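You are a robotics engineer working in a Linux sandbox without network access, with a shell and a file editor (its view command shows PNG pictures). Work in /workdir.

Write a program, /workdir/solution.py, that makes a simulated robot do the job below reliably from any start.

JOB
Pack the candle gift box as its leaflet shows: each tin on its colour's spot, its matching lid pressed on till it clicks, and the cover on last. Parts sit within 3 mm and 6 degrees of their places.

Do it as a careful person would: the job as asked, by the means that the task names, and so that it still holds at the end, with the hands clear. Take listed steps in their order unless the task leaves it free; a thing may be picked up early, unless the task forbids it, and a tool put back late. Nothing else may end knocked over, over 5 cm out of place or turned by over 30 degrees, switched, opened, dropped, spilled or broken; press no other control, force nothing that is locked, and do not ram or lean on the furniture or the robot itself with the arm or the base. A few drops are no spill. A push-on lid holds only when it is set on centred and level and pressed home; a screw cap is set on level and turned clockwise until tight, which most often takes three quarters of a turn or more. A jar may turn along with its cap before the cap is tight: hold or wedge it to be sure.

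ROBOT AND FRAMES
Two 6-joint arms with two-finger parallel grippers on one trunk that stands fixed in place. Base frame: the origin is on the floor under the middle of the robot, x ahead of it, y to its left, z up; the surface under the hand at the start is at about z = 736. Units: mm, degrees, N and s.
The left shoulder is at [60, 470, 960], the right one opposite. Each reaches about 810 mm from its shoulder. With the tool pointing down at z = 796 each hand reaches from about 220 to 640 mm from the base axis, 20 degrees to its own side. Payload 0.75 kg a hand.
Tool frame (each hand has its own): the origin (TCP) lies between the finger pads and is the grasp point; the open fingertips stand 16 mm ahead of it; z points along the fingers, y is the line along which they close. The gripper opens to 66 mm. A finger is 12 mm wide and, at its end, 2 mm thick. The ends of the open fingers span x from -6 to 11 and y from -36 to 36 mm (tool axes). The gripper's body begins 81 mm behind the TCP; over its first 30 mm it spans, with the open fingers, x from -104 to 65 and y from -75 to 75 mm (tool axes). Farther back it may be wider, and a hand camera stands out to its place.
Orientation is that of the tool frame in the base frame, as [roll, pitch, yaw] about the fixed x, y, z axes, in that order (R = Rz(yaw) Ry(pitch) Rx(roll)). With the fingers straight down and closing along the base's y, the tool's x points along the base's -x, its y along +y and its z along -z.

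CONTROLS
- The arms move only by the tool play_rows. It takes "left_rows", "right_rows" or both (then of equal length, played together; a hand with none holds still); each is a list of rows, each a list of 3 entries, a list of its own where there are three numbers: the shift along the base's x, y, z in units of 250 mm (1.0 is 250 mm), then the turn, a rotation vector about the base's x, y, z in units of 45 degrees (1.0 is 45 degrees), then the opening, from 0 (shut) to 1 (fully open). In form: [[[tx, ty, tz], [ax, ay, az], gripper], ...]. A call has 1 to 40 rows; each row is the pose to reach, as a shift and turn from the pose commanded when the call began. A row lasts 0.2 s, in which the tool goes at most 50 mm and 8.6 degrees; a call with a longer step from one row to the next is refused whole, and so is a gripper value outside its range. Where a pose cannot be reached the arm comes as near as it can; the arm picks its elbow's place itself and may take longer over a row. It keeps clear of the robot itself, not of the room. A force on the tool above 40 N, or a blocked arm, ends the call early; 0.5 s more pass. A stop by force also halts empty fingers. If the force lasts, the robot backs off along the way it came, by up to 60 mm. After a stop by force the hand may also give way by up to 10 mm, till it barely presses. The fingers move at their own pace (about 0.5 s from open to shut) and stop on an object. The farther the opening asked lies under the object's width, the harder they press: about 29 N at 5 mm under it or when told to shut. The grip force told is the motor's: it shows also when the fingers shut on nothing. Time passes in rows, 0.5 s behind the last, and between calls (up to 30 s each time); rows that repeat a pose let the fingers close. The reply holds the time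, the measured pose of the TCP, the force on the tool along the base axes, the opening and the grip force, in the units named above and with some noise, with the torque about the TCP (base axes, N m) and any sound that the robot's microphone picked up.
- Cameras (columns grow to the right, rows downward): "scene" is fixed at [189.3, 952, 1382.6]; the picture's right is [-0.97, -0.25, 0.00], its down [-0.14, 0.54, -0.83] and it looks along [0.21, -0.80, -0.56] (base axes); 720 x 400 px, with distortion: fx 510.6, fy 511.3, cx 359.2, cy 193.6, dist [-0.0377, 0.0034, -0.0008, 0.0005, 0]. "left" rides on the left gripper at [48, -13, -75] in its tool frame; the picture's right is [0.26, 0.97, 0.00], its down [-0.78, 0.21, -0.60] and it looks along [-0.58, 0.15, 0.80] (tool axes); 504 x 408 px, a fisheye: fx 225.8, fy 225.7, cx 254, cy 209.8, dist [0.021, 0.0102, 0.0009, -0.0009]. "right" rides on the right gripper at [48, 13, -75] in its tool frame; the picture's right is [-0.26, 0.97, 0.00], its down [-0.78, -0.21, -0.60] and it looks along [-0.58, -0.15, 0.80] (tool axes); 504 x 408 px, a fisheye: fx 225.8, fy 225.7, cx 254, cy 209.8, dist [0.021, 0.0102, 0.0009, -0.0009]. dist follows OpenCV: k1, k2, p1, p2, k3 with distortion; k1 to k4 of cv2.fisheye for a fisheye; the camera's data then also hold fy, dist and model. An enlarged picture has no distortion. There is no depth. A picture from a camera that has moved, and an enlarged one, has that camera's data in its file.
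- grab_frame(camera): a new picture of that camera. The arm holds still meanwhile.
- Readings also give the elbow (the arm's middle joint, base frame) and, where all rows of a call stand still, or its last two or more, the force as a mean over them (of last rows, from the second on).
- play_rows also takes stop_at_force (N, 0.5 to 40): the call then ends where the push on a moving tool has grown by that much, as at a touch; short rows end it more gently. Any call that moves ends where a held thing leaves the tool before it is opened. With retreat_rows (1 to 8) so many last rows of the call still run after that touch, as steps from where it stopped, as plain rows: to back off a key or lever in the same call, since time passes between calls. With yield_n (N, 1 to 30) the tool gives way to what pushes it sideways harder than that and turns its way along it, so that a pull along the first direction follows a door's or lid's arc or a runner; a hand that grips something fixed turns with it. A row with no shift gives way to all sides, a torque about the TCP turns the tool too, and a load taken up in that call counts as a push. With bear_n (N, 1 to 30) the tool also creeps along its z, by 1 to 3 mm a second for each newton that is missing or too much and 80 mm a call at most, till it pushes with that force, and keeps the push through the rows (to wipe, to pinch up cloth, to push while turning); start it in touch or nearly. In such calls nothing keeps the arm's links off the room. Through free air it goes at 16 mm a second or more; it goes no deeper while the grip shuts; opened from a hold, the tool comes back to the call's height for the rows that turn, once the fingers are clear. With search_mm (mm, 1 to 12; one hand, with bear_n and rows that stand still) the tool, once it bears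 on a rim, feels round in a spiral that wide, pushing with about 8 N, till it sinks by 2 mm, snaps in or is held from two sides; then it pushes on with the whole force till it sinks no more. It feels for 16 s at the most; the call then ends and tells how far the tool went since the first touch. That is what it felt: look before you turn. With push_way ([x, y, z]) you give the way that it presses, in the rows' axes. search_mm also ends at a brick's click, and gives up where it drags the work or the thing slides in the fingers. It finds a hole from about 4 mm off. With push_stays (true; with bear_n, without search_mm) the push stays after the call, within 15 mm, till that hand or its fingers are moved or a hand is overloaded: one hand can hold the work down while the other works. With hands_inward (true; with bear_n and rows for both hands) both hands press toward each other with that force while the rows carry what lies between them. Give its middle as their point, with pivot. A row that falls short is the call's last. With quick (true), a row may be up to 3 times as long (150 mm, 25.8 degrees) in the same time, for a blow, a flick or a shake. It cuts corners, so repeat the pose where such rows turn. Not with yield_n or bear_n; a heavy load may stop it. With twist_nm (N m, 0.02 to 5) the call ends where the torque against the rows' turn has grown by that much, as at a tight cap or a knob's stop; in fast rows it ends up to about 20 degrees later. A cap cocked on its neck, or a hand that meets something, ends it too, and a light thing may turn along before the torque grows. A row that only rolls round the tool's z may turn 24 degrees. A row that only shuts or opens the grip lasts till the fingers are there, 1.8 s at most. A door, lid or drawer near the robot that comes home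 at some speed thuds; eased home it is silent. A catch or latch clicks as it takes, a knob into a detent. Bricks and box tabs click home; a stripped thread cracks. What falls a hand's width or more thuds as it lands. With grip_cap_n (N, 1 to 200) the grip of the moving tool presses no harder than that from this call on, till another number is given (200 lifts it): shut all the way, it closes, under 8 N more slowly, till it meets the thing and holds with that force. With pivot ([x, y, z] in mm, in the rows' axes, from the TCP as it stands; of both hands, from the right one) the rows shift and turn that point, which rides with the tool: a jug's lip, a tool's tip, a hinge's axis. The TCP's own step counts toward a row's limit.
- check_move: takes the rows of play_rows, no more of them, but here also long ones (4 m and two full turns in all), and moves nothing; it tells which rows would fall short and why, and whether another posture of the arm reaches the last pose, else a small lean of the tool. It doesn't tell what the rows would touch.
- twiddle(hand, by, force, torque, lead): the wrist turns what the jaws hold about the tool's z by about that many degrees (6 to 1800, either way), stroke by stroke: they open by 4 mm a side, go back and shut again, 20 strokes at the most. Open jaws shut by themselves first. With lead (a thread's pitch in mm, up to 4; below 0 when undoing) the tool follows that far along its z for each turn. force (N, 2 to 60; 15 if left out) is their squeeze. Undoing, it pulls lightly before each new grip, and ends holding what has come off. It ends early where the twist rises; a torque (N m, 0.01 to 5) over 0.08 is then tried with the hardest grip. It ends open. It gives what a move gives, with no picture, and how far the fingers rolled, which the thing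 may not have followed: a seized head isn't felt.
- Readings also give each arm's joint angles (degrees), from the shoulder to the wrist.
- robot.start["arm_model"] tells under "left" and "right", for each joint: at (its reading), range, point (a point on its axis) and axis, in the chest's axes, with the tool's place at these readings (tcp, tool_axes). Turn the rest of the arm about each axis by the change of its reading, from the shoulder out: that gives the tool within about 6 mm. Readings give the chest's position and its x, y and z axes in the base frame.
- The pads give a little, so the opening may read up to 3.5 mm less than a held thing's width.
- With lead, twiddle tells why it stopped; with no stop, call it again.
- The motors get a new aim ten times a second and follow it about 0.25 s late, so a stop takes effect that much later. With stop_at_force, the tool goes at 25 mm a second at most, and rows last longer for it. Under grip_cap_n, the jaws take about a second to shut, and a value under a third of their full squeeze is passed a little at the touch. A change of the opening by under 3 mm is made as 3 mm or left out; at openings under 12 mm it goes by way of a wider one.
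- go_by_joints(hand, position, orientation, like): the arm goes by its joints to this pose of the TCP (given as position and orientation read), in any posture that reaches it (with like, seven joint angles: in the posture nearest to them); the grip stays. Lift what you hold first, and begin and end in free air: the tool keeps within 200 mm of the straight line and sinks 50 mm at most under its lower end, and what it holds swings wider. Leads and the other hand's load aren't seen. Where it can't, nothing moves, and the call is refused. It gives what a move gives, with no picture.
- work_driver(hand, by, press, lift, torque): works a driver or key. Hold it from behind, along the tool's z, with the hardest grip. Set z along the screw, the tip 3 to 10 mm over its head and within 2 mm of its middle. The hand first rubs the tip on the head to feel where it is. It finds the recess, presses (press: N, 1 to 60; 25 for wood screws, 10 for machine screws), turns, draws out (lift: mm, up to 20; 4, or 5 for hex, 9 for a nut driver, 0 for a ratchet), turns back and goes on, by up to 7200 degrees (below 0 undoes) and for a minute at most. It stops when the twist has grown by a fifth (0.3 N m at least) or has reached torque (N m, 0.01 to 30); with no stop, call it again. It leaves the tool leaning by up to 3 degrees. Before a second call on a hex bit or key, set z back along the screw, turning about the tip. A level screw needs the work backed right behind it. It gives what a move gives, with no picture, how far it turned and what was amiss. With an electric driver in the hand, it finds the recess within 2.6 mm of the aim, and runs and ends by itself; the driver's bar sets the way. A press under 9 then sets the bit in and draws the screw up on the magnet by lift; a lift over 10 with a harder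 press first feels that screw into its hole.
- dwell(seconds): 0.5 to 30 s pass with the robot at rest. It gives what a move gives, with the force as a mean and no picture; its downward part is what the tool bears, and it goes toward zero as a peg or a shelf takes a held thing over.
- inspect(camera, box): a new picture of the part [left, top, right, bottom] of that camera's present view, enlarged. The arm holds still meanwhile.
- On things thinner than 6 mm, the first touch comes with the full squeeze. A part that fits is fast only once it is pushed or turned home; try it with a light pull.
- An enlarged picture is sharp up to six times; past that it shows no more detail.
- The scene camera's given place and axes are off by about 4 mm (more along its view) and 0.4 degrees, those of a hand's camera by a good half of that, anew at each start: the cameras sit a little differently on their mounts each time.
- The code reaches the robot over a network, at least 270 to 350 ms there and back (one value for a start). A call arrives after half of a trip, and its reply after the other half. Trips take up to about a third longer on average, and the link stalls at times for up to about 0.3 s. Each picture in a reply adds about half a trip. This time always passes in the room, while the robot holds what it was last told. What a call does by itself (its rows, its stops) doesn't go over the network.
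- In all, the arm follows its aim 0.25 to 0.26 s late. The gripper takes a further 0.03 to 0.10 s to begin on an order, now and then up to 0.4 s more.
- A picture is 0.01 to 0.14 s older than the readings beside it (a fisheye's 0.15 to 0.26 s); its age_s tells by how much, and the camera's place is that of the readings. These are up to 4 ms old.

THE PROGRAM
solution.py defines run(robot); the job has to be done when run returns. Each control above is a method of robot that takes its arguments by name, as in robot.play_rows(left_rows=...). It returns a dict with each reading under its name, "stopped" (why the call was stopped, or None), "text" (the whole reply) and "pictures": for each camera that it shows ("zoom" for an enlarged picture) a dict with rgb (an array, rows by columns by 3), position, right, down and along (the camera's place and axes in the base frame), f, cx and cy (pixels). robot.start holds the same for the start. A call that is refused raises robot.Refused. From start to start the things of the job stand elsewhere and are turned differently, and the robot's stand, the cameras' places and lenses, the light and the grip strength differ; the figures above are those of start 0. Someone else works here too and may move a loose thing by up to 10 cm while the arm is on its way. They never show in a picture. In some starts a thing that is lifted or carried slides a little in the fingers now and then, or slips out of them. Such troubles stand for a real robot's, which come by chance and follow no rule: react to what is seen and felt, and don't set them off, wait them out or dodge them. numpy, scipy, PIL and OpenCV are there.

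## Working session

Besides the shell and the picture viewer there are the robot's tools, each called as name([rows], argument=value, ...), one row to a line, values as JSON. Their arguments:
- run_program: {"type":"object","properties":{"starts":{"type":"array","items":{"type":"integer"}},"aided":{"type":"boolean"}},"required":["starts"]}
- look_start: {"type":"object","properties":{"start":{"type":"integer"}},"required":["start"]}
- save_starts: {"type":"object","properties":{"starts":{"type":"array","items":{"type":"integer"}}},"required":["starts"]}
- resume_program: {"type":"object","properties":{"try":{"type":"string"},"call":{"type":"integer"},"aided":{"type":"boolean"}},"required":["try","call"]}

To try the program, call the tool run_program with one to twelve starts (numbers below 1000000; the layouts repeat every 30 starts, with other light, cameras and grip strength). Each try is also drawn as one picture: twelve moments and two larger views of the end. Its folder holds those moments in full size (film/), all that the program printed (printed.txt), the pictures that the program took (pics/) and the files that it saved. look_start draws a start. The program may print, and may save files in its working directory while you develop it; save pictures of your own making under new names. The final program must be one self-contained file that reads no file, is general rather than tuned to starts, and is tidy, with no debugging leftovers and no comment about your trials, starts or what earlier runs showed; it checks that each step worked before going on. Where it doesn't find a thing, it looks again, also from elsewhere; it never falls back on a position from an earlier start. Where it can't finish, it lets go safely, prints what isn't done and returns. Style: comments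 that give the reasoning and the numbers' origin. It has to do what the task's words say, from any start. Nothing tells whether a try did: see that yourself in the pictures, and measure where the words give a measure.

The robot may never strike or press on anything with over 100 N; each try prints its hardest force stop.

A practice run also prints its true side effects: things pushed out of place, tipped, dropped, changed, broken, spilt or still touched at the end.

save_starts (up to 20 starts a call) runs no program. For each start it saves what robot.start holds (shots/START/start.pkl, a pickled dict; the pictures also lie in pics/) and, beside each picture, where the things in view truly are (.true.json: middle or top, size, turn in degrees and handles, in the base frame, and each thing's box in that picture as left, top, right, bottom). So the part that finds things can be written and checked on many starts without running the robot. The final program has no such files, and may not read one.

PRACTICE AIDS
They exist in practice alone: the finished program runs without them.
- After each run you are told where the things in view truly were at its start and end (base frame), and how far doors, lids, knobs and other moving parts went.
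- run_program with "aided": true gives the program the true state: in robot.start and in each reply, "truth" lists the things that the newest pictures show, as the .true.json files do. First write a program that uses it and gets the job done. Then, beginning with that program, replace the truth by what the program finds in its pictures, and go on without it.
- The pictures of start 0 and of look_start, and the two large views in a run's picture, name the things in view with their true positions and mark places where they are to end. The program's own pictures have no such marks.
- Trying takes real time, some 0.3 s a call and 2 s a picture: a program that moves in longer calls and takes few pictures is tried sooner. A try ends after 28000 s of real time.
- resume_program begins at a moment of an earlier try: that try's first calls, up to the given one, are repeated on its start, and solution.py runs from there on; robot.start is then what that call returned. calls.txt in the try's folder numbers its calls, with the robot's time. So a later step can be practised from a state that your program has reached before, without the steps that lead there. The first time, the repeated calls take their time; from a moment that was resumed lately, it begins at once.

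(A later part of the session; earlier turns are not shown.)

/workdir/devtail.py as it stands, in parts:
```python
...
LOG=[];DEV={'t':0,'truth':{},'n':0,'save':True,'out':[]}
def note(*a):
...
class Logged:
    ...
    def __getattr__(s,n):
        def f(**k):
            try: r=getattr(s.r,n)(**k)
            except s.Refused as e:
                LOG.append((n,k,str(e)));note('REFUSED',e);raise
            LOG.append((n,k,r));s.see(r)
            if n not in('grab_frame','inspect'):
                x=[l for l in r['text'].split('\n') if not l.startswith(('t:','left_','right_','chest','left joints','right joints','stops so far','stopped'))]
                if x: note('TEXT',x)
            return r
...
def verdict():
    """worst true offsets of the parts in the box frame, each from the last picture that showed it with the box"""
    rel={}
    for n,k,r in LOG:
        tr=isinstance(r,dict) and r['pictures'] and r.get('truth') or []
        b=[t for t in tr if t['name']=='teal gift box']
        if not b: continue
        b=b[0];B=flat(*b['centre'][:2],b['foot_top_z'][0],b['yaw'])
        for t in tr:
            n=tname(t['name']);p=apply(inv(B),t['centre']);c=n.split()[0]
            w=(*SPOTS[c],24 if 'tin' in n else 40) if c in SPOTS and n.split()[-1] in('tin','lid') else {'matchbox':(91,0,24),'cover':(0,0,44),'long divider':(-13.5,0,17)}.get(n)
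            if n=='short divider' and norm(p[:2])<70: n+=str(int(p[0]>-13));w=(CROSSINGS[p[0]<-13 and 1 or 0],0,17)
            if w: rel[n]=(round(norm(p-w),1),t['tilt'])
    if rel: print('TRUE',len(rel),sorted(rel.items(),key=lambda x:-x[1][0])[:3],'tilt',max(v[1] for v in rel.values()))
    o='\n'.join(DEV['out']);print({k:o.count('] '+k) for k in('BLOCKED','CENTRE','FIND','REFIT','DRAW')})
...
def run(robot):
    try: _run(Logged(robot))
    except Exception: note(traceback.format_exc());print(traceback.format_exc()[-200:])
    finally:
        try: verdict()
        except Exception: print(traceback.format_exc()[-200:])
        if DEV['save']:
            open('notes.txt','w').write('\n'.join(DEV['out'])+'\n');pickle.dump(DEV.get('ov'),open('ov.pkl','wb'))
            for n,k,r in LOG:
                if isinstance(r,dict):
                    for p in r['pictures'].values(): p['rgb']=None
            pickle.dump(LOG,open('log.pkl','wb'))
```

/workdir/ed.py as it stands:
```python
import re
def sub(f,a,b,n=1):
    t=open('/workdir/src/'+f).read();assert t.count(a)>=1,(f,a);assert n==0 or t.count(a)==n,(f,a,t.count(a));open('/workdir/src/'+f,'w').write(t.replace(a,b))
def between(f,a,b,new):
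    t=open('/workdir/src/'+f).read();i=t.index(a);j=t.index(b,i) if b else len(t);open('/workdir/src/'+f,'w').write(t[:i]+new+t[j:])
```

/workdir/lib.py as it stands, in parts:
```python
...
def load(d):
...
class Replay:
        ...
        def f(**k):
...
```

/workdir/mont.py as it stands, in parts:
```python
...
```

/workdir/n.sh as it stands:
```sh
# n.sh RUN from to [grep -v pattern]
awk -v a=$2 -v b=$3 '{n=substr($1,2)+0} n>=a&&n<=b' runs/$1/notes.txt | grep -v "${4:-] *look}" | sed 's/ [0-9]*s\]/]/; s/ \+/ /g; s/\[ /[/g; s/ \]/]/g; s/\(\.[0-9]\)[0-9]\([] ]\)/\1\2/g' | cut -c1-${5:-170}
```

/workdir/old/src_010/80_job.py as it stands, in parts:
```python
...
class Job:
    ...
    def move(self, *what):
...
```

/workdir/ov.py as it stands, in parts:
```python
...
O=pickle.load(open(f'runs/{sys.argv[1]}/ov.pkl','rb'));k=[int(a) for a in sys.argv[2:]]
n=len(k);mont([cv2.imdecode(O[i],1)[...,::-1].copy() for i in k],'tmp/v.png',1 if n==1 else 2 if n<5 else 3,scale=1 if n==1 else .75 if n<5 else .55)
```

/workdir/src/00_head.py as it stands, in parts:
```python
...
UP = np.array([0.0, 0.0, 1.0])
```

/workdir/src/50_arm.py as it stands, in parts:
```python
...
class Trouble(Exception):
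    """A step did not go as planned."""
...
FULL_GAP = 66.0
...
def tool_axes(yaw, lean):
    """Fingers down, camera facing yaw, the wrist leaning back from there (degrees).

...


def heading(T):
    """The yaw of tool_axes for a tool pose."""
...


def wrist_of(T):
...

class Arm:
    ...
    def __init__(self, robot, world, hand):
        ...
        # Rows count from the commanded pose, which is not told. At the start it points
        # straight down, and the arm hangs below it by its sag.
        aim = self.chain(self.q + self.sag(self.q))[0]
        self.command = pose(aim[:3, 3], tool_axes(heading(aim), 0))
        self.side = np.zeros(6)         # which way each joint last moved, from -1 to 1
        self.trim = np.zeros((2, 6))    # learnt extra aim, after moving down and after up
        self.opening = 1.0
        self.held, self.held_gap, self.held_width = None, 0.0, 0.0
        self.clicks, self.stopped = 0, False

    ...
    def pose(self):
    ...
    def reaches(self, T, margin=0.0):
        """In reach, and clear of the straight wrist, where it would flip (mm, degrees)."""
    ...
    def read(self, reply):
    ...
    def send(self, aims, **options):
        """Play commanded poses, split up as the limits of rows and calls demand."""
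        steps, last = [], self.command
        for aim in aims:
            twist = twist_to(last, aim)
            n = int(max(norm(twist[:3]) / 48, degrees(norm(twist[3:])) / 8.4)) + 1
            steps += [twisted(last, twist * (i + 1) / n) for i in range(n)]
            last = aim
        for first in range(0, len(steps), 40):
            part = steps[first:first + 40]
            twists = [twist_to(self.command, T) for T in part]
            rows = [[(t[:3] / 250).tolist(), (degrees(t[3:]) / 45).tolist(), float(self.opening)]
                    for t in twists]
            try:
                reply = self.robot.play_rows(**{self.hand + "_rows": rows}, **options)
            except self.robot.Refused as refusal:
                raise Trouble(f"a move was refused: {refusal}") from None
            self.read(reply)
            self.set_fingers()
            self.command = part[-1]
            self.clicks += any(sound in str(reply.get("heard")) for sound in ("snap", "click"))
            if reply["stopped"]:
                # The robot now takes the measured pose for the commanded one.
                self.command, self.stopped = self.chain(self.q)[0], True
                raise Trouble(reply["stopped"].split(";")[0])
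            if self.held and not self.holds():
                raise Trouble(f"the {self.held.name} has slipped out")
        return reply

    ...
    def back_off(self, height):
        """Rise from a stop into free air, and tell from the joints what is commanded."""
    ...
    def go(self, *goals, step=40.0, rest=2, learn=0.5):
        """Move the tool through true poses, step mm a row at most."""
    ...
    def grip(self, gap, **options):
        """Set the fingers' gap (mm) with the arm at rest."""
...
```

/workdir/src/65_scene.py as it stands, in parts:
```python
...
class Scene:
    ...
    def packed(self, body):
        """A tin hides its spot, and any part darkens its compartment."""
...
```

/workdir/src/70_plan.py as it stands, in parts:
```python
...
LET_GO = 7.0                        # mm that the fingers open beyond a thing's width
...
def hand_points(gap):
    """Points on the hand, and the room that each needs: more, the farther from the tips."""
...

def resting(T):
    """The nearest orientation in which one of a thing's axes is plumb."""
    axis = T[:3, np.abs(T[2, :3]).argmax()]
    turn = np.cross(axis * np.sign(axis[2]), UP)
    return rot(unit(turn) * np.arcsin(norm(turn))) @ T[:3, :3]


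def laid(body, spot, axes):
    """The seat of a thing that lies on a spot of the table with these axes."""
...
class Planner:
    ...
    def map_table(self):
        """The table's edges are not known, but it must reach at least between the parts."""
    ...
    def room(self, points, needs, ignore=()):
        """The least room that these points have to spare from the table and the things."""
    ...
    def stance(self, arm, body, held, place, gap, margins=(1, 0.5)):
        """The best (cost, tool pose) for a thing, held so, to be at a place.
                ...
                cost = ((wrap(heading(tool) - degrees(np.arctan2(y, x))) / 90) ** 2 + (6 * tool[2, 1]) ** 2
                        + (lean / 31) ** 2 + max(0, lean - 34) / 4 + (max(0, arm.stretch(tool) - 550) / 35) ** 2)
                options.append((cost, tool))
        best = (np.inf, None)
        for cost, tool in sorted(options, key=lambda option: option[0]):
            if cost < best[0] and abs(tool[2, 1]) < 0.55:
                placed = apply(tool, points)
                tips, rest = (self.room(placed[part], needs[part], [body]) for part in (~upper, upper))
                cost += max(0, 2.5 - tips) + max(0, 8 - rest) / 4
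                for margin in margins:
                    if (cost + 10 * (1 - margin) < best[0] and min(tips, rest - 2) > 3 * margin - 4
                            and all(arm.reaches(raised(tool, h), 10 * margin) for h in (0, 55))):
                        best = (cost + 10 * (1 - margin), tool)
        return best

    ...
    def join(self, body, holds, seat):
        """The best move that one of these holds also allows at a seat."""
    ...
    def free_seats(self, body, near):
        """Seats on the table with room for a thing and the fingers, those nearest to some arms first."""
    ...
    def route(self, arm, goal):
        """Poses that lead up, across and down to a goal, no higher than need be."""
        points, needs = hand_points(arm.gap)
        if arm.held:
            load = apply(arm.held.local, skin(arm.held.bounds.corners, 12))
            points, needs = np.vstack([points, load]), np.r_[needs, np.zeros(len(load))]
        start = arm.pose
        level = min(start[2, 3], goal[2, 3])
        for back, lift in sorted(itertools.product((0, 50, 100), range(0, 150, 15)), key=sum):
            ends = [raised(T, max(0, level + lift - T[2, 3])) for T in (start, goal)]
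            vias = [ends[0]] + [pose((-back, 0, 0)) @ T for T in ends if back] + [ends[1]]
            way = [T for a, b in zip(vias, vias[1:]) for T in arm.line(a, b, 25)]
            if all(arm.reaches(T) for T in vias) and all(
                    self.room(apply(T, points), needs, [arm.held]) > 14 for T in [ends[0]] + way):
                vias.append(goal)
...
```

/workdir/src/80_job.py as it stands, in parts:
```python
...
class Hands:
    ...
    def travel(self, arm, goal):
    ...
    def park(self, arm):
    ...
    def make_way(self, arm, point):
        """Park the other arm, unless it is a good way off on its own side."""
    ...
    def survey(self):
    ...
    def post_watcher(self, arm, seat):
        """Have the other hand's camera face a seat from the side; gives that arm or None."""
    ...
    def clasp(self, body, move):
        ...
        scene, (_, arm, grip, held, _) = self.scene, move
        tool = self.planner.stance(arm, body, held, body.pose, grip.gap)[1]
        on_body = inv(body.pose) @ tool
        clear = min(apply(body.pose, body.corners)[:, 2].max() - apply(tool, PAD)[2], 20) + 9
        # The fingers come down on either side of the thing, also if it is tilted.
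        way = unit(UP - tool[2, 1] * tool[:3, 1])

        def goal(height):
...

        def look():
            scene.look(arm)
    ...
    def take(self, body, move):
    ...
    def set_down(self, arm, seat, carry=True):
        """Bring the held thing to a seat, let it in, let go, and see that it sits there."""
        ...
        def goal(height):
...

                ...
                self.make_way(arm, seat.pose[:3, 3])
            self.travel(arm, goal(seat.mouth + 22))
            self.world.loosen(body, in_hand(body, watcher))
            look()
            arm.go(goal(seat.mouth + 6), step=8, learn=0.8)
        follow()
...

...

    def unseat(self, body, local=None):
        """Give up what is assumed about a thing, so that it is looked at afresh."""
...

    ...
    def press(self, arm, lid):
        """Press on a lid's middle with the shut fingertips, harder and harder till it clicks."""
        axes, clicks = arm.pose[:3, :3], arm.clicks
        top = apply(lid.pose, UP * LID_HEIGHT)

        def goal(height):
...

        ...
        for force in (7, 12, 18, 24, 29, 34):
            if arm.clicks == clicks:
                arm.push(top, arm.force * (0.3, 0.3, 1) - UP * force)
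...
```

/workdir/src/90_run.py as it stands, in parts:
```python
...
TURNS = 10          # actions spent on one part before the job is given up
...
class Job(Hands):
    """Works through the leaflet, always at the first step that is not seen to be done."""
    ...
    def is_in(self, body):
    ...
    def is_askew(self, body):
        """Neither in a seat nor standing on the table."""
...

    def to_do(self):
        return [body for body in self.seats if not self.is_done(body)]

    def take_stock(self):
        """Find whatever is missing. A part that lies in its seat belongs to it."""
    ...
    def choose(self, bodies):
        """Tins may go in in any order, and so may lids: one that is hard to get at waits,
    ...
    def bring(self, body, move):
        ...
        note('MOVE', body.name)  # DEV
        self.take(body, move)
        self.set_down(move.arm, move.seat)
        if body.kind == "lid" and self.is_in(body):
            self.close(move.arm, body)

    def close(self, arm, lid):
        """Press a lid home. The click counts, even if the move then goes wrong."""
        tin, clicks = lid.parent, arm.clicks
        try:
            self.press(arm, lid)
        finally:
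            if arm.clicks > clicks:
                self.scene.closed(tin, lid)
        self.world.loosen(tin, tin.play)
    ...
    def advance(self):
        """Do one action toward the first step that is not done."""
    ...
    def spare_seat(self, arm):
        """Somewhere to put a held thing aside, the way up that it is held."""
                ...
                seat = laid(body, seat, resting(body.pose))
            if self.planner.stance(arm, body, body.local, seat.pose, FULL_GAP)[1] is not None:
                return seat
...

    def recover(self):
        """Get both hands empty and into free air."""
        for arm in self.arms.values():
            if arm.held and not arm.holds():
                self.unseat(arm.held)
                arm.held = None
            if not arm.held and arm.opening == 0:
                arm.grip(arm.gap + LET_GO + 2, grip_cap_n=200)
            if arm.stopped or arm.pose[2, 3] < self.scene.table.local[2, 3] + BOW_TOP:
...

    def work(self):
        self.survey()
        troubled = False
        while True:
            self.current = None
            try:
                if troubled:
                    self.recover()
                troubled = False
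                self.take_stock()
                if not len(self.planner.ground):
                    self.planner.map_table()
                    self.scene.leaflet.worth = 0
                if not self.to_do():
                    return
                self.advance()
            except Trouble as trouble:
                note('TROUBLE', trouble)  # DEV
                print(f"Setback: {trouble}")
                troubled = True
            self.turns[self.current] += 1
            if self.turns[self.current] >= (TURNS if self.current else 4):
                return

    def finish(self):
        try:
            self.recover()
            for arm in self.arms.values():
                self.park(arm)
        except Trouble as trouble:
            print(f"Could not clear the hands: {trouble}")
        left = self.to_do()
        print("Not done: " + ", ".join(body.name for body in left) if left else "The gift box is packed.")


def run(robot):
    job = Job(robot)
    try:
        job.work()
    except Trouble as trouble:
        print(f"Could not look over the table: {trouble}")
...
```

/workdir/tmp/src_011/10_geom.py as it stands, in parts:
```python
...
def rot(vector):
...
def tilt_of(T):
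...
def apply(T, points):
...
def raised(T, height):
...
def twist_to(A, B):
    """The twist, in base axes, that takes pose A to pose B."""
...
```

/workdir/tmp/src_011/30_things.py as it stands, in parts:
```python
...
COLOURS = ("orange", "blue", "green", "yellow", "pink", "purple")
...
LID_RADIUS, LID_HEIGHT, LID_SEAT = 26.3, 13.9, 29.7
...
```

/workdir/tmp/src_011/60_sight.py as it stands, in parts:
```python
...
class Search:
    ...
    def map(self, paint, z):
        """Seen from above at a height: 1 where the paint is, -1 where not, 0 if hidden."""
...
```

```bash
cd /workdir && cat ev.py; python ev.py '01[3-5]*'; grep -h "out of reach" runs/01[345]_*/notes.txt | cut -c1-250; grep -l "out of reach" runs/01[345]_*/notes.txt; cat lib.py pl2.py
```

```text
"""ev.py RUNGLOB: outside events in the truth: things that moved while not near a hand, and drops"""
import sys,glob,pickle,numpy as np
for d in sorted(glob.glob('/workdir/runs/'+sys.argv[1])):
    L=pickle.load(open(d+'/log.pkl','rb'));last={};out=[]
    for i,(n,k,r) in enumerate(L):
        if not isinstance(r,dict): continue
        if r.get('stopped') and 'left the tool' in r['stopped']: out.append(f'{i}:DROP')
        H=[np.array(r[h+'_position']) for h in('left','right') if h+'_position' in r] or H
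        for t in r.get('truth') or []:
            nm=t['name'];c=np.array(t['centre']);near=min(np.linalg.norm(c-h) for h in H)<60
            if nm=='short divider': continue
            if nm in last:
                c0,n0,i0,y0=last[nm];dd=np.linalg.norm(c-c0)
                if dd>5 and not near and (not n0 or out and out[-1].endswith('DROP') and i-int(out[-1].split(':')[0])<3) and not 'divider' in nm: out.append(f"{i0}-{i}:{nm.replace('candle ','')} {dd:.0f}mm tilt{t['tilt']} turn{(t.get('yaw') or 0)-(y0 or 0):.0f}")
            last[nm]=(c,near,i,t.get('yaw'))
    print(d.split('/')[-1],'; '.join(out[:9]))
013_start0 
013_start17 
013_start3 131-132:green tin 42mm tilt0 turn-3; 784:DROP; 783-784:teal box cover 22mm tilt0 turn0
013_start5 
013_start6 
013_start7 140-141:orange tin 37mm tilt0 turn0
014_start1 39-40:teal box cover 30mm tilt0 turn0; 231:DROP; 230-231:green tin 94mm tilt0 turn26; 230-231:long matchbox 44mm tilt0 turn17; 230-231:green tin lid 17mm tilt0 turn-4
014_start11 
014_start13 262-263:pink tin 53mm tilt0 turn-2
014_start16 
014_start17 
014_start6 
014_start7 112-113:orange tin 86mm tilt0 turn1
014_start8 113:DROP; 138-139:blue tin 38mm tilt0 turn1; 240:DROP; 239-240:yellow tin 23mm tilt0 turn0; 348:DROP; 347-348:purple tin 95mm tilt0 turn12
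015_start1 230-231:green tin 76mm tilt0 turn0
015_start10 
015_start12 26-27:teal box cover 52mm tilt0 turn0
015_start17 
[790 1549s] TEXT ["left hand out of reach, approached as far as the arm can: row 1 (row 1: the arm would meet the robot's body; short by 5.0 mm and 0.0 degrees)"]
[792 1551s] TEXT ["left hand out of reach, approached as far as the arm can: row 1 (row 1: the arm would meet the robot's body; short by 15.0 mm and 1.0 degrees)"]
[793 1552s] TEXT ["left hand out of reach, approached as far as the arm can: row 2 (row 2: the arm would meet the robot's body; short by 11.0 mm and 1.0 degrees)"]
[799 1564s] TEXT ["left hand out of reach, approached as far as the arm can: row 2 (row 2: the arm would meet the robot's body; short by 6.0 mm and 0.0 degrees)"]
[806 1576s] TEXT ["left hand out of reach, approached as far as the arm can: row 4 (row 4: the arm would meet the robot's body; short by 12.0 mm and 1.0 degrees)"]
[809 1581s] TEXT ["left hand out of reach, approached as far as the arm can: row 2 (row 2: the arm would meet the robot's body; short by 4.0 mm and 0.0 degrees)"]
[810 1582s] TEXT ["left hand out of reach, approached as far as the arm can: row 2 (row 2: the arm would meet the robot's body; short by 4.0 mm and 0.0 degrees)"]
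[918 1804s] TEXT ["left hand out of reach, approached as far as the arm can: row 3 (row 3: the arm would meet the robot's body; short by 13.0 mm and 1.0 degrees)"]
[998 1968s] TEXT ["left hand out of reach, approached as far as the arm can: row 5 (row 5: the arm would meet the robot's body; short by 4.0 mm and 0.0 degrees)"]
runs/014_start1/notes.txt
import os;os.environ['OPENBLAS_NUM_THREADS']='1'
import pickle,time,json,glob,sys
for f in sorted(glob.glob('/workdir/src/*.py')): exec(compile(open(f).read(),f,'exec'))
if 'run' not in globals(): run=None
exec(compile(open('/workdir/devtail.py').read(),'/workdir/devtail.py','exec'));DEV['save']=False
cv2.setNumThreads(1)
from mont import mont
def load(d):
    d=glob.glob(f'/workdir/runs/{d}')[0];L=pickle.load(open(d+'/log.pkl','rb'));fs=sorted(glob.glob(d+'/pics/*.png'),key=lambda f:int(os.path.basename(f).split('_')[0]))
    rest=iter(f for f in fs if not os.path.basename(f).startswith('000_'))
    for i,(n,k,r) in enumerate(L):
        if isinstance(r,dict):
            for c,p in r['pictures'].items(): p['rgb']=cv2.imread(f'{d}/pics/000_{c}.png' if i==0 else next(rest))[...,::-1].copy()
    return L
class Replay:
    class Refused(Exception): pass
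    def __init__(s,L): s.L=L;s.start=L[0][2];s.i=0
    def __getattr__(s,n):
        def f(**k):
            s.i+=1;assert s.L[s.i][0]==n,(s.i,n);return s.L[s.i][2]
        return f
"""righting plans for random fallen things"""
from pl import *
def fall(a):
    n,seed,kind,tilt=a;DEV['save']=True;J=setup(n,seed);S=J.scene;P=J.planner;rg=J.rg;out=[];dry(J,out)
    c=COLOURS[rg.integers(6)];b={'tin':S.tins[c],'lid':S.lids[c],'matchbox':S.matchbox}[kind]
    for o in list(J.seats):
        if o is b: break
        J.world.put(o,J.seats[o].parent,FIXED,J.seats[o].local)
        if o.kind=='lid': S.closed(o.parent,o)
    while 1:
        u=rg.random();p=u*b.pose[:2,3]+(1-u)*S.box.pose[:2,3]+rg.normal(size=2)*45
        s=laid(b,Seat(S.table,flat(*p)),rot(UP*rg.random()*7)@rot((radians(tilt),0,0)))
        pts=apply(s.pose,np.vstack([b.corners,b.middle]));pts[:,2]=np.maximum(pts[:,2],S.table.local[2,3]+8)
        if P.room(pts,0,[b])>1 and S.box.bounds.distance(apply(inv(S.box.pose),pts)).min()>0: break
    J.world.put(b,S.table,FIXED,s.local);t0=time.process_time();st=[]
    for k in range(5):
        m=J.plan(b)
        if not m.arm: break
        J.bring(b,m);st.append(f'{m.arm.hand[0]}{180-tilt_of(m.held):.0f}>{tilt_of(b.pose):.0f}c{m.cost:.0f}')
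        if not J.is_askew(b): break
    return not J.is_askew(b),a[:2],p.round(),round(time.process_time()-t0),st
if __name__=='__main__':
    with mp.Pool(2) as Q: R=Q.map(fall,[(n%20,n,sys.argv[1],int(sys.argv[2])) for n in range(int(sys.argv[3]))],1)
    print(sys.argv[1:],'ok',sum(r[0] for r in R),'steps',np.bincount([len(r[4]) for r in R]),'tmax',max(r[3] for r in R),[' '.join(r[4]) for r in R[:8]],'fails',[r[1:] for r in R if not r[0]][:8])
```

```bash
cd /workdir && python - <<'E'
import pickle
L=pickle.load(open('runs/014_start1/log.pkl','rb'))
for i in (790,792,799,806,918,998):
    r=L[i][2];print(i,r['left_position'],r['left_orientation'],r['left_elbow'],r['right_position'],r['right_orientation'],r['right_elbow'])
E
bash n.sh 014_start1 770 800 'look\|settle' 120
```

```text
790 [279.1, -8.7, 812.9] [-179.5, 41.5, 174.2] [104.0, 236.0, 1151.9] [288.7, -419.4, 953.5] [-178.6, 0.4, 179.3] [16.0, -480.9, 1261.8]
792 [279.1, -8.7, 812.9] [-179.5, 41.5, 174.2] [104.0, 236.0, 1151.9] [288.7, -419.4, 953.5] [-178.6, 0.4, 179.3] [16.0, -480.9, 1261.8]
799 [275.7, -4.0, 808.7] [178.8, 41.4, 172.2] [103.1, 234.8, 1151.9] [288.7, -419.4, 953.5] [-178.6, 0.4, 179.3] [16.0, -480.9, 1261.8]
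806 [273.3, -6.9, 807.3] [179.2, 41.5, 171.6] [102.1, 234.9, 1150.9] [288.7, -419.4, 953.5] [-178.6, 0.4, 179.3] [16.0, -480.9, 1261.8]
918 [266.0, -9.4, 836.1] [175.2, 52.2, 170.7] [85.1, 230.0, 1148.0] [288.6, -419.3, 953.8] [-178.6, 0.5, 179.3] [16.0, -480.9, 1261.8]
998 [245.6, -12.2, 836.2] [172.3, 51.8, 156.0] [77.2, 244.0, 1165.0] [288.7, -419.3, 954.0] [-178.6, 0.5, 179.3] [16.0, -480.9, 1261.8]
[770] down 11.4 short 0.5 [0.2 -0.4 2.2]
[771] down 0.7 short 10.4 [-2.8 1.4 8.5]
[772] own (61, 0.01) (208, 0.50) off [3.0 -1. 11.6 -0.2 -0.8 0.4] slid [0.1 0.1 1.9 0.4 18.8 1.1] 19.4 [-2.8 1.4 8.5]
[772] BLOCKED
[774] own (94, 0.23) (200, 0.44) off [-0.3 -1.1 38.0 -0.6 -0.1 0.2] slid [0.2 0.4 1.8 0.2 18.8 0.9] 19.4 [3.3 -5. -3.5]
[779] down 20.4 short -1.0 [0.4 0.7 1.1]
[780] down 11.4 short 0.4 [-0.5 1. 3.3]
[781] down 0.7 short 10.6 [-5.8 5.3 11.4]
[782] own (59, 0.01) (204, 0.51) off [2.5 -1.3 11.2 0.9 -0.8 -0.0] slid [0.3 0.3 1.8 -0.5 18.6 1.3] 19.4 [-5.8 5.3 11.4]
[782] BLOCKED
[784] own (90, 0.22) (173, 0.38) off [1.8 -1.7 38.9 -0.4 -0.2 -0.2] slid [0.6 0.3 1.7 -0.7 18.6 1.4] 19.4 [3.3 -6. -1.9]
[786] TROUBLE something is in the left hand's way
[789] own (49, 0.0) None off [0.8 -2.1 22.2 -0.1 -0.6 0.4] slid [0.0 -0.1 0.0 -0.2 -0.1 0.0] 19.4 [1.1 -0.9 1.]
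[790] TEXT ["left hand out of reach, approached as far as the arm can: row 1 (row 1: the arm would meet the robot's body
[791] own (50, 0.0) None off [0.8 -2.1 22.2 -0.1 -0.6 0.5] slid [0.1 -0.0 0.0 -0.2 -0.1 -0.0] 19.4 [0.4 -0.7 1.6]
[792] TEXT ["left hand out of reach, approached as far as the arm can: row 1 (row 1: the arm would meet the robot's body
[793] TEXT ["left hand out of reach, approached as far as the arm can: row 2 (row 2: the arm would meet the robot's body
[799] TEXT ["left hand out of reach, approached as far as the arm can: row 2 (row 2: the arm would meet the robot's body
[799] down -1.5 short 19.3 [-0.7 2.6 0.3]
[800] own (50, 0.0) None off [-2.9 2.8 18.0 1.2 -0.6 -0.2] slid [0.0 -0.1 -0. -0.3 -0.1 -0.0] 19.4 [-0.7 2.6 0.3]
[800] BLOCKED
```

```bash
cd /workdir && python - <<'E'
from ed import *
sub('80_job.py','''        tool = self.planner.stance(arm, body, held, body.pose, grip.gap)[1]
''','''        tool = self.planner.stance(arm, body, held, body.pose, grip.gap)[1]
        if tool is None:
            raise Trouble(f"the {body.name} cannot be taken as planned")
''')
sub('80_job.py','''            self.travel(arm, goal(seat.mouth + 22))
            self.world.loosen''','''            self.travel(arm, goal(seat.mouth + 22))
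            if watched and not watcher:     # this hand has only now left the watcher's place
                watcher = self.post_watcher(arm, seat)
            self.world.loosen''')
sub('80_job.py','''    def unseat(self''','''    def put_by(self, arm):
        """The last resort: lower a held thing onto whatever is under it, and let go."""
        height = np.inf
        while arm.pose[2, 3] < height - 1.5:
            height = arm.pose[2, 3]
            arm.go(raised(arm.pose, -7), step=7, learn=0)
        self.unseat(arm.held)
        arm.held = None
        arm.grip(arm.held_width + LET_GO + 4, grip_cap_n=200)
        arm.back_off(50)

    def unseat(self''')
sub('90_run.py','''    def to_do(self):
        return [body''','''    def to_do(self):
        """The contents are checked before the cover goes on; after that they are hidden."""
        return [] if self.is_in(self.scene.cover) else [body''')
sub('90_run.py','''        self.take(body, move)
        self.set_down(move.arm, move.seat)
        if body.kind == "lid" and self.is_in(body):
            self.close(move.arm, body)

    def close(self, arm, lid):
        """Press a lid home. The click counts, even if the move then goes wrong."""
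        tin, clicks = lid.parent, arm.clicks
        try:
            self.press(arm, lid)
        finally:
            if arm.clicks > clicks:''','''        self.take(body, move)
        move.arm.clicked = False
        self.set_down(move.arm, move.seat)
        if body.kind == "lid" and self.is_in(body):
            self.close(move.arm, body)

    def close(self, arm, lid):
        """Press a lid home. The click counts, even if the move then goes wrong."""
        tin = lid.parent
        try:
            self.press(arm, lid)
        finally:
            if arm.clicked:''')
sub('90_run.py','if arm.clicks == clicks:','if not arm.clicked:')
sub('80_job.py','''        axes, clicks = arm.pose[:3, :3], arm.clicks
        top = apply(lid.pose, UP * LID_HEIGHT)
''','''        axes, top = arm.pose[:3, :3], apply(lid.pose, UP * LID_HEIGHT)
''')
sub('80_job.py','if arm.clicks == clicks:','if not arm.clicked:')
sub('50_arm.py','self.clicks, self.stopped = 0, False','self.clicked = self.stopped = False')
sub('50_arm.py','self.clicks += any(','self.clicked |= any(')
sub('90_run.py','''        for arm in self.arms.values():
            if arm.held:
                self.set_down(arm, self.spare_seat(arm))
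''','''        for arm in self.arms.values():
            if arm.held and last_resort:
                self.put_by(arm)
            elif arm.held:
                self.set_down(arm, self.spare_seat(arm))
''')
sub('90_run.py','def recover(self):','def recover(self, last_resort):')
between('90_run.py','    def work(self):',None,'''    def work(self):
        self.survey()
        setbacks = 0    # in a row, without the hands coming free in between
        while True:
            self.current = None
            try:
                if setbacks:
                    self.recover(setbacks > 2)
                setbacks = 0
                self.take_stock()
                if not len(self.planner.ground):
                    self.planner.map_table()
                    self.scene.leaflet.worth = 0
                if not self.to_do():
                    return
                self.advance()
            except Trouble as trouble:
                note('TROUBLE', trouble)  # DEV
                print(f"Setback: {trouble}")
                setbacks += 1
            self.turns[self.current] += 1
            if self.turns[self.current] >= TURNS:
                return

    def finish(self):
        for attempt in range(3):
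            try:
                self.recover(attempt > 0)
                for arm in self.arms.values():
                    self.park(arm)
                break
            except Trouble as trouble:
                print(f"Setback while clearing the hands: {trouble}")
        left = self.to_do()
        print("Not done: " + ", ".join(body.name for body in left) if left else "The gift box is packed.")


def run(robot):
    job = Job(robot)
    try:
        job.work()
    except Exception as error:      # whatever it is, the hands must still let go
        note(traceback.format_exc())  # DEV
        print(f"The job was broken off: {error!r}")
    job.finish()
''')
E
cat > exp_fall.py <<'E'
def trunk_map(J):
    arm=J.arms['left'];out=[];rg=np.random.default_rng(0)
    for k in range(260):
        w=np.array([rg.uniform(40,260),rg.uniform(-120,330),0]);R=tool_axes(rg.uniform(-70,50),rg.uniform(0,60));T=pose(w+200*R[:,2],R);T[2,3]=rg.uniform(760,900)
        if not arm.reaches(T): continue
        t=twist_to(arm.command,T);r=J.robot.check_move(left_rows=[[(t[:3]/250).tolist(),(degrees(t[3:])/45).tolist(),1.0]])
        out.append((T,r['text']))
    pickle.dump(out,open('trunk.pkl','wb'))
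def stage_fall(J,b,rg):
    """practice only: tip a tin over by hand, low above the table"""
    P=J.planner;S=J.scene
    holds=[h for h in P.holds(b,b.pose) if 180-tilt_of(h.held)<12]
    for spot in itertools.islice(P.free_seats(b,list(J.arms.values())),int(rg.integers(0,25)),None):
        for yaw in rg.permutation(np.arange(0,360,30)):
            s=laid(b,spot,rot(UP*radians(yaw))@rot((0,radians(58),0)))
            m=P.join(b,holds[:2],s)
            if m.arm and m.cost<20:
                J.take(b,m);arm=m.arm;arm.go(raised(arm.pose,25),step=10);J.make_way(arm,s.pose[:3,3])
                tool=P.stance(arm,b,b.local,s.pose,66,(1,.5,.1))[1]
                J.travel(arm,raised(tool,40));arm.go(raised(tool,4));J.unseat(b);arm.held=None;arm.grip(66);arm.back_off(60);return True
def work(J):
    J.survey();J.take_stock();J.planner.map_table();J.scene.leaflet.worth=0
    rg=np.random.default_rng(int(J.robot.start['left_position'][0]*10))
    if TRUNK: J.park(J.arms['right']);trunk_map(J)
    for c in rg.permutation(COLOURS)[:3]:
        b=J.scene.tins[c]
        if not stage_fall(J,b,rg): print('no staging',c);continue
        note('STAGED',c);n0=len(LOG);bad=0;hist=[]
        for k in range(10):
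            try:
                if bad: J.recover(bad>2)
                bad=0;J.take_stock();hist.append((round(tilt_of(b.pose)),DEV['truth'][b.name]['tilt']))
                if not J.is_askew(b): break
                J.bring(*J.choose([b]))
            except Trouble as t: note('TROUBLE',t);hist.append(str(t)[-32:]);bad+=1
        print(c,n0,len(LOG),hist)
Job.work=work
TRUNK=1
E
python - <<'E'
import re
t=open('/workdir/devtail.py').read()
t=t.replace("if n not in('grab_frame','inspect'):","if n not in('grab_frame','inspect','check_move'):").replace("for p in r['pictures'].values(): p['rgb']=None","for p in r.get('pictures',{}).values(): p['rgb']=None").replace("isinstance(r,dict) and r['pictures'] and","isinstance(r,dict) and r.get('pictures') and")
open('/workdir/devtail.py','w').write(t)
E
python build.py exp_fall.py && python -c "import solution"
```

```text
(no output)
```

run_program(starts=[14,15], aided=true)

```text
start 14: the program ran to its end; ended at 243 s after 307 calls; force stops 0; side effects: none; picture: runs/016_start14/film.png
truly, at the start (base frame, mm): teal gift box middle [470.0, 218.0, 754.0], turned -84.0 degrees; long divider middle [339.0, 445.0, 757.0], turned -75.0 degrees; short divider middle [305.0, 436.0, 757.0], turned -75.0 degrees; short divider middle [270.0, 427.0, 757.0], turned -75.0 degrees; purple candle tin middle [586.0, -29.0, 758.0], turned -126.0 degrees; pink candle tin middle [410.0, -133.0, 758.0], turned -111.0 degrees; yellow candle tin middle [582.0, -116.0, 758.0], turned -75.0 degrees; green candle tin middle [490.0, -38.0, 758.0], turned -72.0 degrees; blue candle tin middle [501.0, 53.0, 758.0], turned -58.0 degrees; orange candle tin middle [500.0, -121.0, 758.0], turned -38.0 degrees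; long matchbox middle [324.0, 234.0, 759.0], turned -55.0 degrees; teal box cover middle [447.0, 475.0, 766.0], turned -83.0 degrees; purple tin lid middle [300.0, 16.0, 745.0], turned -75.0 degrees; pink tin lid middle [404.0, -39.0, 745.0], turned -75.0 degrees; yellow tin lid middle [325.0, -146.0, 745.0], turned -89.0 degrees; green tin lid middle [334.0, 100.0, 745.0], turned -81.0 degrees
truly, at the end (base frame, mm): teal gift box middle [470.0, 218.0, 754.0], turned -84.0 degrees; long divider middle [339.0, 445.0, 757.0], turned -75.0 degrees; short divider middle [305.0, 436.0, 757.0], turned -75.0 degrees; short divider middle [270.0, 427.0, 757.0], turned -75.0 degrees; purple candle tin middle [586.0, -29.0, 758.0], turned -126.0 degrees; pink candle tin middle [389.0, -142.0, 758.0], turned -55.0 degrees; yellow candle tin middle [582.0, -116.0, 758.0], turned -75.0 degrees; green candle tin middle [490.0, -38.0, 758.0], turned -72.0 degrees; blue candle tin middle [501.0, 53.0, 758.0], turned -58.0 degrees; orange candle tin middle [500.0, -121.0, 758.0], turned -38.0 degrees; long matchbox middle [324.0, 234.0, 759.0], turned -55.0 degrees; teal box cover middle [447.0, 475.0, 766.0], turned -83.0 degrees; purple tin lid middle [300.0, 16.0, 745.0], turned -75.0 degrees; pink tin lid middle [404.0, -39.0, 745.0], turned -75.0 degrees; yellow tin lid middle [324.0, -147.0, 745.0], turned -89.0 degrees; green tin lid middle [334.0, 100.0, 745.0], turned -81.0 degrees
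no staging green
no staging yellow
pink 279 305 [(90, 90), (0, 0)]
Not done: long divider, first short divider, second short divider, orange tin, blue tin, green tin, yellow tin, pink tin, purple tin, orange lid, blue lid, green lid, yellow lid, pink lid, purple lid, matchbox, cover
TRUE 13 [('pink tin', (392.3, 0)), ('yellow lid', (370.4, 0)), ('purple lid', (340.3, 0))] tilt 0
{'BLOCKED': 0, 'CENTRE': 0, 'FIND': 1, 'REFIT': 0, 'DRAW': 0}

start 15: the program ran to its end; ended at 173 s after 267 calls; force stops 0; side effects: none; picture: runs/016_start15/film.png
truly, at the start (base frame, mm): teal gift box middle [429.0, 200.0, 763.0], turned -89.0 degrees; long divider middle [331.0, 433.0, 765.0], turned -84.0 degrees; short divider middle [295.0, 429.0, 765.0], turned -84.0 degrees; short divider middle [259.0, 425.0, 765.0], turned -84.0 degrees; purple candle tin middle [579.0, -45.0, 767.0], turned -126.0 degrees; pink candle tin middle [417.0, -138.0, 767.0], turned -107.0 degrees; yellow candle tin middle [586.0, -136.0, 767.0], turned -92.0 degrees; green candle tin middle [495.0, -50.0, 767.0], turned -75.0 degrees; blue candle tin middle [511.0, 44.0, 767.0], turned -49.0 degrees; orange candle tin middle [501.0, -134.0, 767.0], turned -41.0 degrees; long matchbox middle [321.0, 248.0, 767.0], turned -84.0 degrees; teal box cover middle [472.0, 448.0, 775.0], turned -85.0 degrees; purple tin lid middle [331.0, 31.0, 753.0], turned -89.0 degrees; pink tin lid middle [409.0, -53.0, 753.0], turned -88.0 degrees; yellow tin lid middle [338.0, -143.0, 753.0], turned -92.0 degrees; green tin lid middle [288.0, 143.0, 753.0], turned -86.0 degrees
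truly, at the end (base frame, mm): teal gift box middle [429.0, 200.0, 763.0], turned -89.0 degrees; long divider middle [331.0, 433.0, 765.0], turned -84.0 degrees; short divider middle [295.0, 429.0, 765.0], turned -84.0 degrees; short divider middle [259.0, 425.0, 765.0], turned -84.0 degrees; purple candle tin middle [579.0, -45.0, 767.0], turned -126.0 degrees; pink candle tin middle [417.0, -138.0, 767.0], turned -107.0 degrees; yellow candle tin middle [586.0, -136.0, 767.0], turned -92.0 degrees; green candle tin middle [495.0, -50.0, 767.0], turned -75.0 degrees; blue candle tin middle [511.0, 44.0, 767.0], turned -49.0 degrees; orange candle tin middle [501.0, -134.0, 767.0], turned -41.0 degrees; long matchbox middle [321.0, 248.0, 767.0], turned -84.0 degrees; teal box cover middle [472.0, 448.0, 775.0], turned -85.0 degrees; purple tin lid middle [331.0, 31.0, 753.0], turned -89.0 degrees; pink tin lid middle [409.0, -53.0, 753.0], turned -88.0 degrees; yellow tin lid middle [338.0, -143.0, 753.0], turned -92.0 degrees; green tin lid middle [288.0, 143.0, 753.0], turned -86.0 degrees
no staging orange
no staging blue
no staging yellow
Not done: long divider, first short divider, second short divider, orange tin, blue tin, green tin, yellow tin, pink tin, purple tin, orange lid, blue lid, green lid, yellow lid, pink lid, purple lid, matchbox, cover
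TRUE 13 [('pink tin', (354.5, 0)), ('purple tin', (341.7, 0)), ('green tin', (337.9, 0))] tilt 0
{'BLOCKED': 0, 'CENTRE': 0, 'FIND': 0, 'REFIT': 0, 'DRAW': 0}
```

```bash
cd /workdir && python - <<'E'
from lib import *
import collections,re
D=pickle.load(open('runs/016_start14/trunk.pkl','rb'))
print(len(D),collections.Counter(re.sub(r'[-0-9.]+','N',t)[:150] for T,t in D).most_common(5))
bad=np.array(['body' in t for T,t in D]);W=np.array([wrist_of(T) for T,t in D]);P=np.array([T[:3,3] for T,t in D])
im=np.full((700,900,3),255,np.uint8)
for w,b,p in zip(W,bad,P):
    c=(0,0,255) if b else (0,160,0);f=lambda v:(int(680-2*v[1]),int(650-2*v[0]))
    cv2.circle(im,f(w),3,c,-1);cv2.putText(im,f'{w[2]:.0f}',f(w),0,.35,c)
for x in range(0,300,50): cv2.putText(im,str(x),(0,650-2*x),0,.4,(0,0,0))
for y in range(-100,350,50): cv2.putText(im,str(y),(680-2*y,690),0,.4,(0,0,0))
cv2.imwrite('tmp/v.png',im)
E
```

```text
241 [('every row is in reach', 158), ("left hand would fall short: row N (row N: the arm would meet the robot's body; short by N mm and N degrees; no clear posture reaches the last pose fro", 79), ("left hand would fall short: row N (row N: the arm can't take that pose from this posture; short by N mm and N degrees; another posture of the arm reac", 2), ("left hand would fall short: row N (row N: the arm would meet the robot's body; short by N mm and N degrees; another posture of the arm reaches the las", 2)]
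```

View /workdir/tmp/v.png

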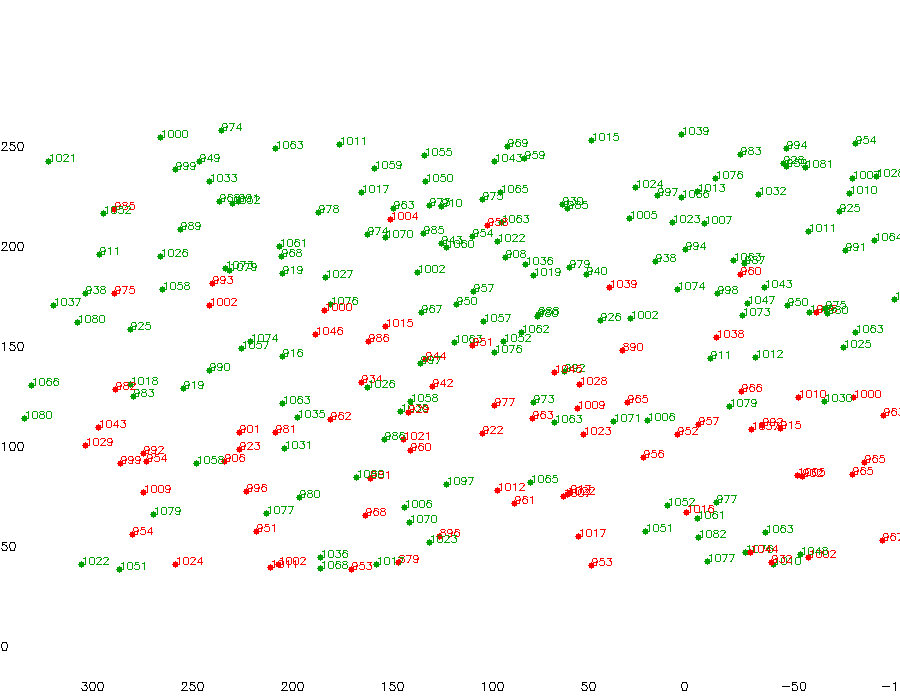

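```bash
cd /workdir && python - <<'E'
from lib import *
D=pickle.load(open('runs/016_start14/trunk.pkl','rb'))
bad=np.array(['body' in t for T,t in D]);TT=np.array([T for T,t in D])
im=np.full((420,1300,3),255,np.uint8)
for k,pt in enumerate([(0,0,0),(48,0,-85)]):
  for T,b in zip(TT,bad):
    p=apply(T,pt);c=(0,0,255) if b else (0,160,0);f=lambda v:(int(650*k+40+1.5*v[0]),int(400-1.5*(v[2]-750)))
    cv2.circle(im,f(p),3,c,-1)
  for x in range(0,400,50): cv2.putText(im,str(x),f((x,0,742)),0,.4,(0,0,0))
  for z in range(750,1000,50): cv2.putText(im,str(z),f((-25,0,z)),0,.4,(0,0,0))
cv2.imwrite('tmp/v.png',im)
E
```

```text
(no output)
```

View /workdir/tmp/v.png

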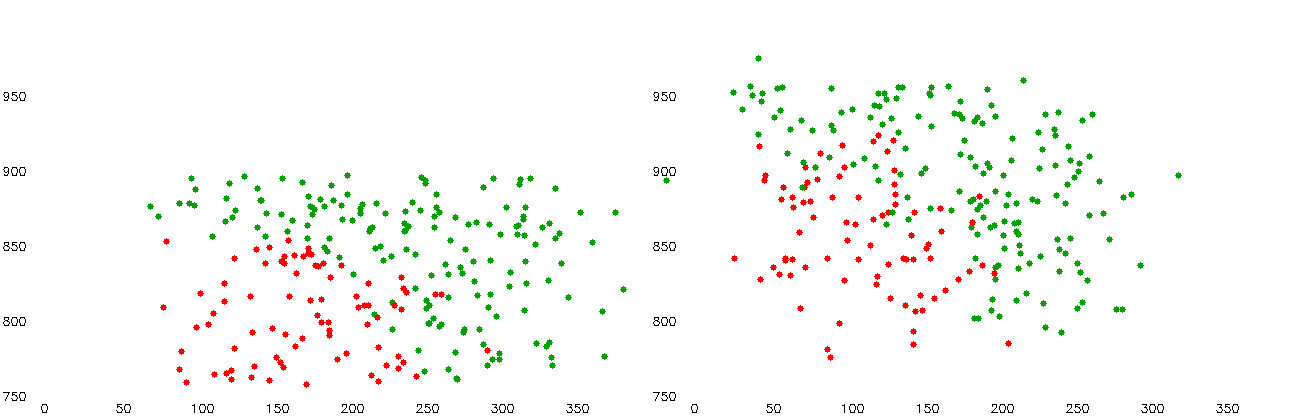

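```bash
cd /workdir && python - <<'E'
from lib import *
D=pickle.load(open('runs/016_start14/trunk.pkl','rb'))
bad=np.array(['body' in t for T,t in D]);TT=np.array([T for T,t in D])
pts,needs=hand_points(66);P=np.array([apply(T,pts) for T in TT]);res=[]
for use in (0,1):
 for X in range(100,230,5):
  for Z in range(740,860,5):
    d=(np.maximum(P[...,0]-X,P[...,2]-Z)-use*needs).min(1)
    res.append((3*((d>0)&bad).sum()+((d<=0)&~bad).sum(),((d>0)&bad).sum(),((d<=0)&~bad).sum(),X,Z,use))
print(sorted(res)[:8])
_,_,_,X,Z,use=sorted(res)[0];d=(np.maximum(P[...,0]-X,P[...,2]-Z)-use*needs).min(1)
for T,b,e in zip(TT,bad,d):
    if b!=(e<=0): print(b,round(e),T[:3,3].round(),round(heading(T)),round(180-tilt_of(T)))
E
```

```text
[(14, 0, 14, 175, 840, 0), (15, 0, 15, 170, 845, 0), (17, 2, 11, 170, 840, 0), (18, 0, 18, 180, 840, 0), (18, 2, 12, 175, 835, 0), (19, 1, 16, 165, 840, 1), (20, 0, 20, 170, 850, 0), (20, 2, 14, 160, 840, 1)]
False -17 [293.  57. 797.] 26 55
False -7 [267. 180. 800.] 27 34
False -12 [299. 263. 812.] 5 58
False -8 [262.   4. 805.] -50 40
False -2 [299.  55. 773.] 22 34
False 0 [193.  61. 857.] -36 14
False -8 [282. 175. 795.] 30 39
False -24 [283. 114. 797.] -32 53
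False 0 [224. -60. 851.] -16 51
False -1 [260.  69. 801.] -49 23
False -23 [278.   9. 764.] -15 36
False -3 [ 261. -106.  833.] -64 58
False -23 [277. 293. 764.] 9 36
False -7 [250.  23. 825.] 50 39
```

```bash
cd /workdir && python - <<'E'
from ed import *
sub('70_plan.py','''def resting(T):''','''def intrusion(points):
    """How deep points lie in the zone round the robot's own stand, as mapped with check_move."""
    return max(0, np.minimum(175 - points[:, 0], 840 - points[:, 2]).max())


def resting(T):''')
sub('70_plan.py','cost += max(0, 2.5 - tips) + max(0, 8 - rest) / 4','cost += max(0, 2.5 - tips) + max(0, 8 - rest) / 4 + intrusion(placed)')
sub('70_plan.py','''        level = min(start[2, 3], goal[2, 3])
''','''        level = min(start[2, 3], goal[2, 3])

        def clear(T):
            return self.room(apply(T, points), needs, [arm.held]) > 14 and not intrusion(apply(T, points))

''')
sub('70_plan.py','''            if all(arm.reaches(T) for T in vias) and all(
                    self.room(apply(T, points), needs, [arm.held]) > 14 for T in [ends[0]] + way):''','''            if all(map(arm.reaches, vias)) and all(map(clear, [ends[0]] + way)):''')
sub('90_run.py','''            if self.planner.stance(arm, body, body.local, seat.pose, FULL_GAP)[1] is not None:''','''            if self.planner.stance(arm, body, body.local, seat.pose, FULL_GAP)[0] < 16:''')
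E
python pl.py '[(n,n,0) for n in range(20)]' 2>&1 | cut -c1-200 | tail -22
```

```text
    ~~~~~~~~~~^^^^^^^^^^^^^^^^^^^^
  File "/workdir/src/90_run.py", line 102, in bring
    self.close(move.arm, body)
    ~~~~~~~~~~^^^^^^^^^^^^^^^^
  File "/workdir/src/90_run.py", line 108, in close
    self.press(arm, lid)
    ~~~~~~~~~~^^^^^^^^^^
  File "/workdir/pl.py", line 32, in press
    def press(arm,lid): arm.clicks+=1
                        ^^^^^^^^^^
AttributeError: 'Arm' object has no attribute 'clicks'. Did you mean: 'clicked'?
"""

The above exception was the direct cause of the following exception:

Traceback (most recent call last):
  File "/workdir/pl.py", line 45, in <module>
    for r in P.imap(one,eval(sys.argv[1])):
             ~~~~~~^^^^^^^^^^^^^^^^^^^^^^^
AttributeError: 'Arm' object has no attribute 'clicks'
```

```bash
cd /workdir && cat pl.py
```

```text
"""offline planner test on the true layouts, with random arm errors"""
from lib import *
import multiprocessing as mp
class Still:
    class Refused(Exception): pass
    def __init__(s,st): s.start=st
def setup(n,seed=0,shift=0):
    J=Job(Still(pickle.load(open(f'/workdir/shots/{n}/start.pkl','rb'))));S=J.scene;W=J.world;rg=np.random.default_rng([n,seed])
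    tr={}
    for f in glob.glob(f'/workdir/shots/{n}/pics/*.true.json'):
        x=json.load(open(f));x=x['things'] if isinstance(x,dict) else x
        for t in x: tr[tname(t['name']).replace('divider rack','rack')]=t
    f=f'/workdir/tmp/lay{n}.pkl'
    if not os.path.exists(f):
        for h,a in J.arms.items(): S.digest(S.take(a,J.robot.start['pictures'][h]))
        kn=[b for b in S.lids.values() if b.known and b.name in tr];e=np.mean([tr[b.name]['centre'][:2]-b.pose[:2,3] for b in kn],0)
        pickle.dump({b.name:dict(centre=b.pose[:2,3]+e) for b in S.lids.values() if b.known},open(f,'wb'));return setup(n,seed,shift)
    tr={**pickle.load(open(f,'rb')),**tr};l=tr['long divider'];tr['rack']=dict(centre=apply(flat(*l['centre'],l['yaw']),(0,-36,0)),yaw=l['yaw'])
    v,u=np.linalg.eigh(W.cov);W.shift(u@(np.sqrt(np.maximum(v,0))*rg.normal(size=len(v))))
    S.table.local=flat(0,0,tr['box']['foot_top_z'][0]+rg.normal()*3);d=rg.normal(size=2)*shift
    for b in S.things:
        if b.name in tr and b.kind!='divider':
            t=tr[b.name];W.put(b,S.table,standing(b),flat(*(t['centre'][:2]+d),0,0 if b.colour else t['yaw']))
    W.put(S.leaflet,S.table,FIXED,S.box.local@flat(0,100,0,0))
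    J.missing=[b.name for b in S.things if not b.known];J.planner.map_table();J.rg=rg
    for a in J.arms.values(): a.q=a.angles_for(J.view(*PARK[a.hand]))
    return J
def dry(J,out):
    def take(body,move): J.last=(body,move.held)
    def set_down(arm,seat,carry=True):
        b,h=J.last;J.world.put(b,seat.parent,seat.play,seat.local);out.append(f"{b.name[:2]+b.kind[0]}:{arm.hand[0]}{180-tilt_of(h):.0f}")
    def press(arm,lid): arm.clicks+=1
    def slide(b,m): J.world.put(b,J.scene.table,FIXED,m.seat.local);out.append(f'Bod:{m.arm.hand[0]}{180-tilt_of(m.held):.0f}')
    J.slide=slide;J.take,J.set_down,J.press=take,set_down,press;J.scene.look=lambda a:None;J.contents_in_order=lambda:True
def one(a):
    DEV['save']=True;J=setup(*a);out=[];dry(J,out);bad=[];t0=time.process_time()
    while J.to_do() and len(out)<40:
        try: J.advance()
        except Trouble as e:
            b=J.current;bad.append(b.name);J.world.put(b,J.seats[b].parent,FIXED,J.seats[b].local)
            if b.kind=='lid': J.scene.closed(b.parent,b)
    return a,J.missing,bad,round(time.process_time()-t0),len(out),' '.join(o for o in out if int(o[5:])>34 or 'd:' in o and a[0]==17)
if __name__=='__main__':
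    with mp.Pool(2) as P:
        for r in P.imap(one,eval(sys.argv[1])):
            if r[2] or len(sys.argv)>2: print(*r[:4 if len(sys.argv)<3 else 6],flush=True)
```

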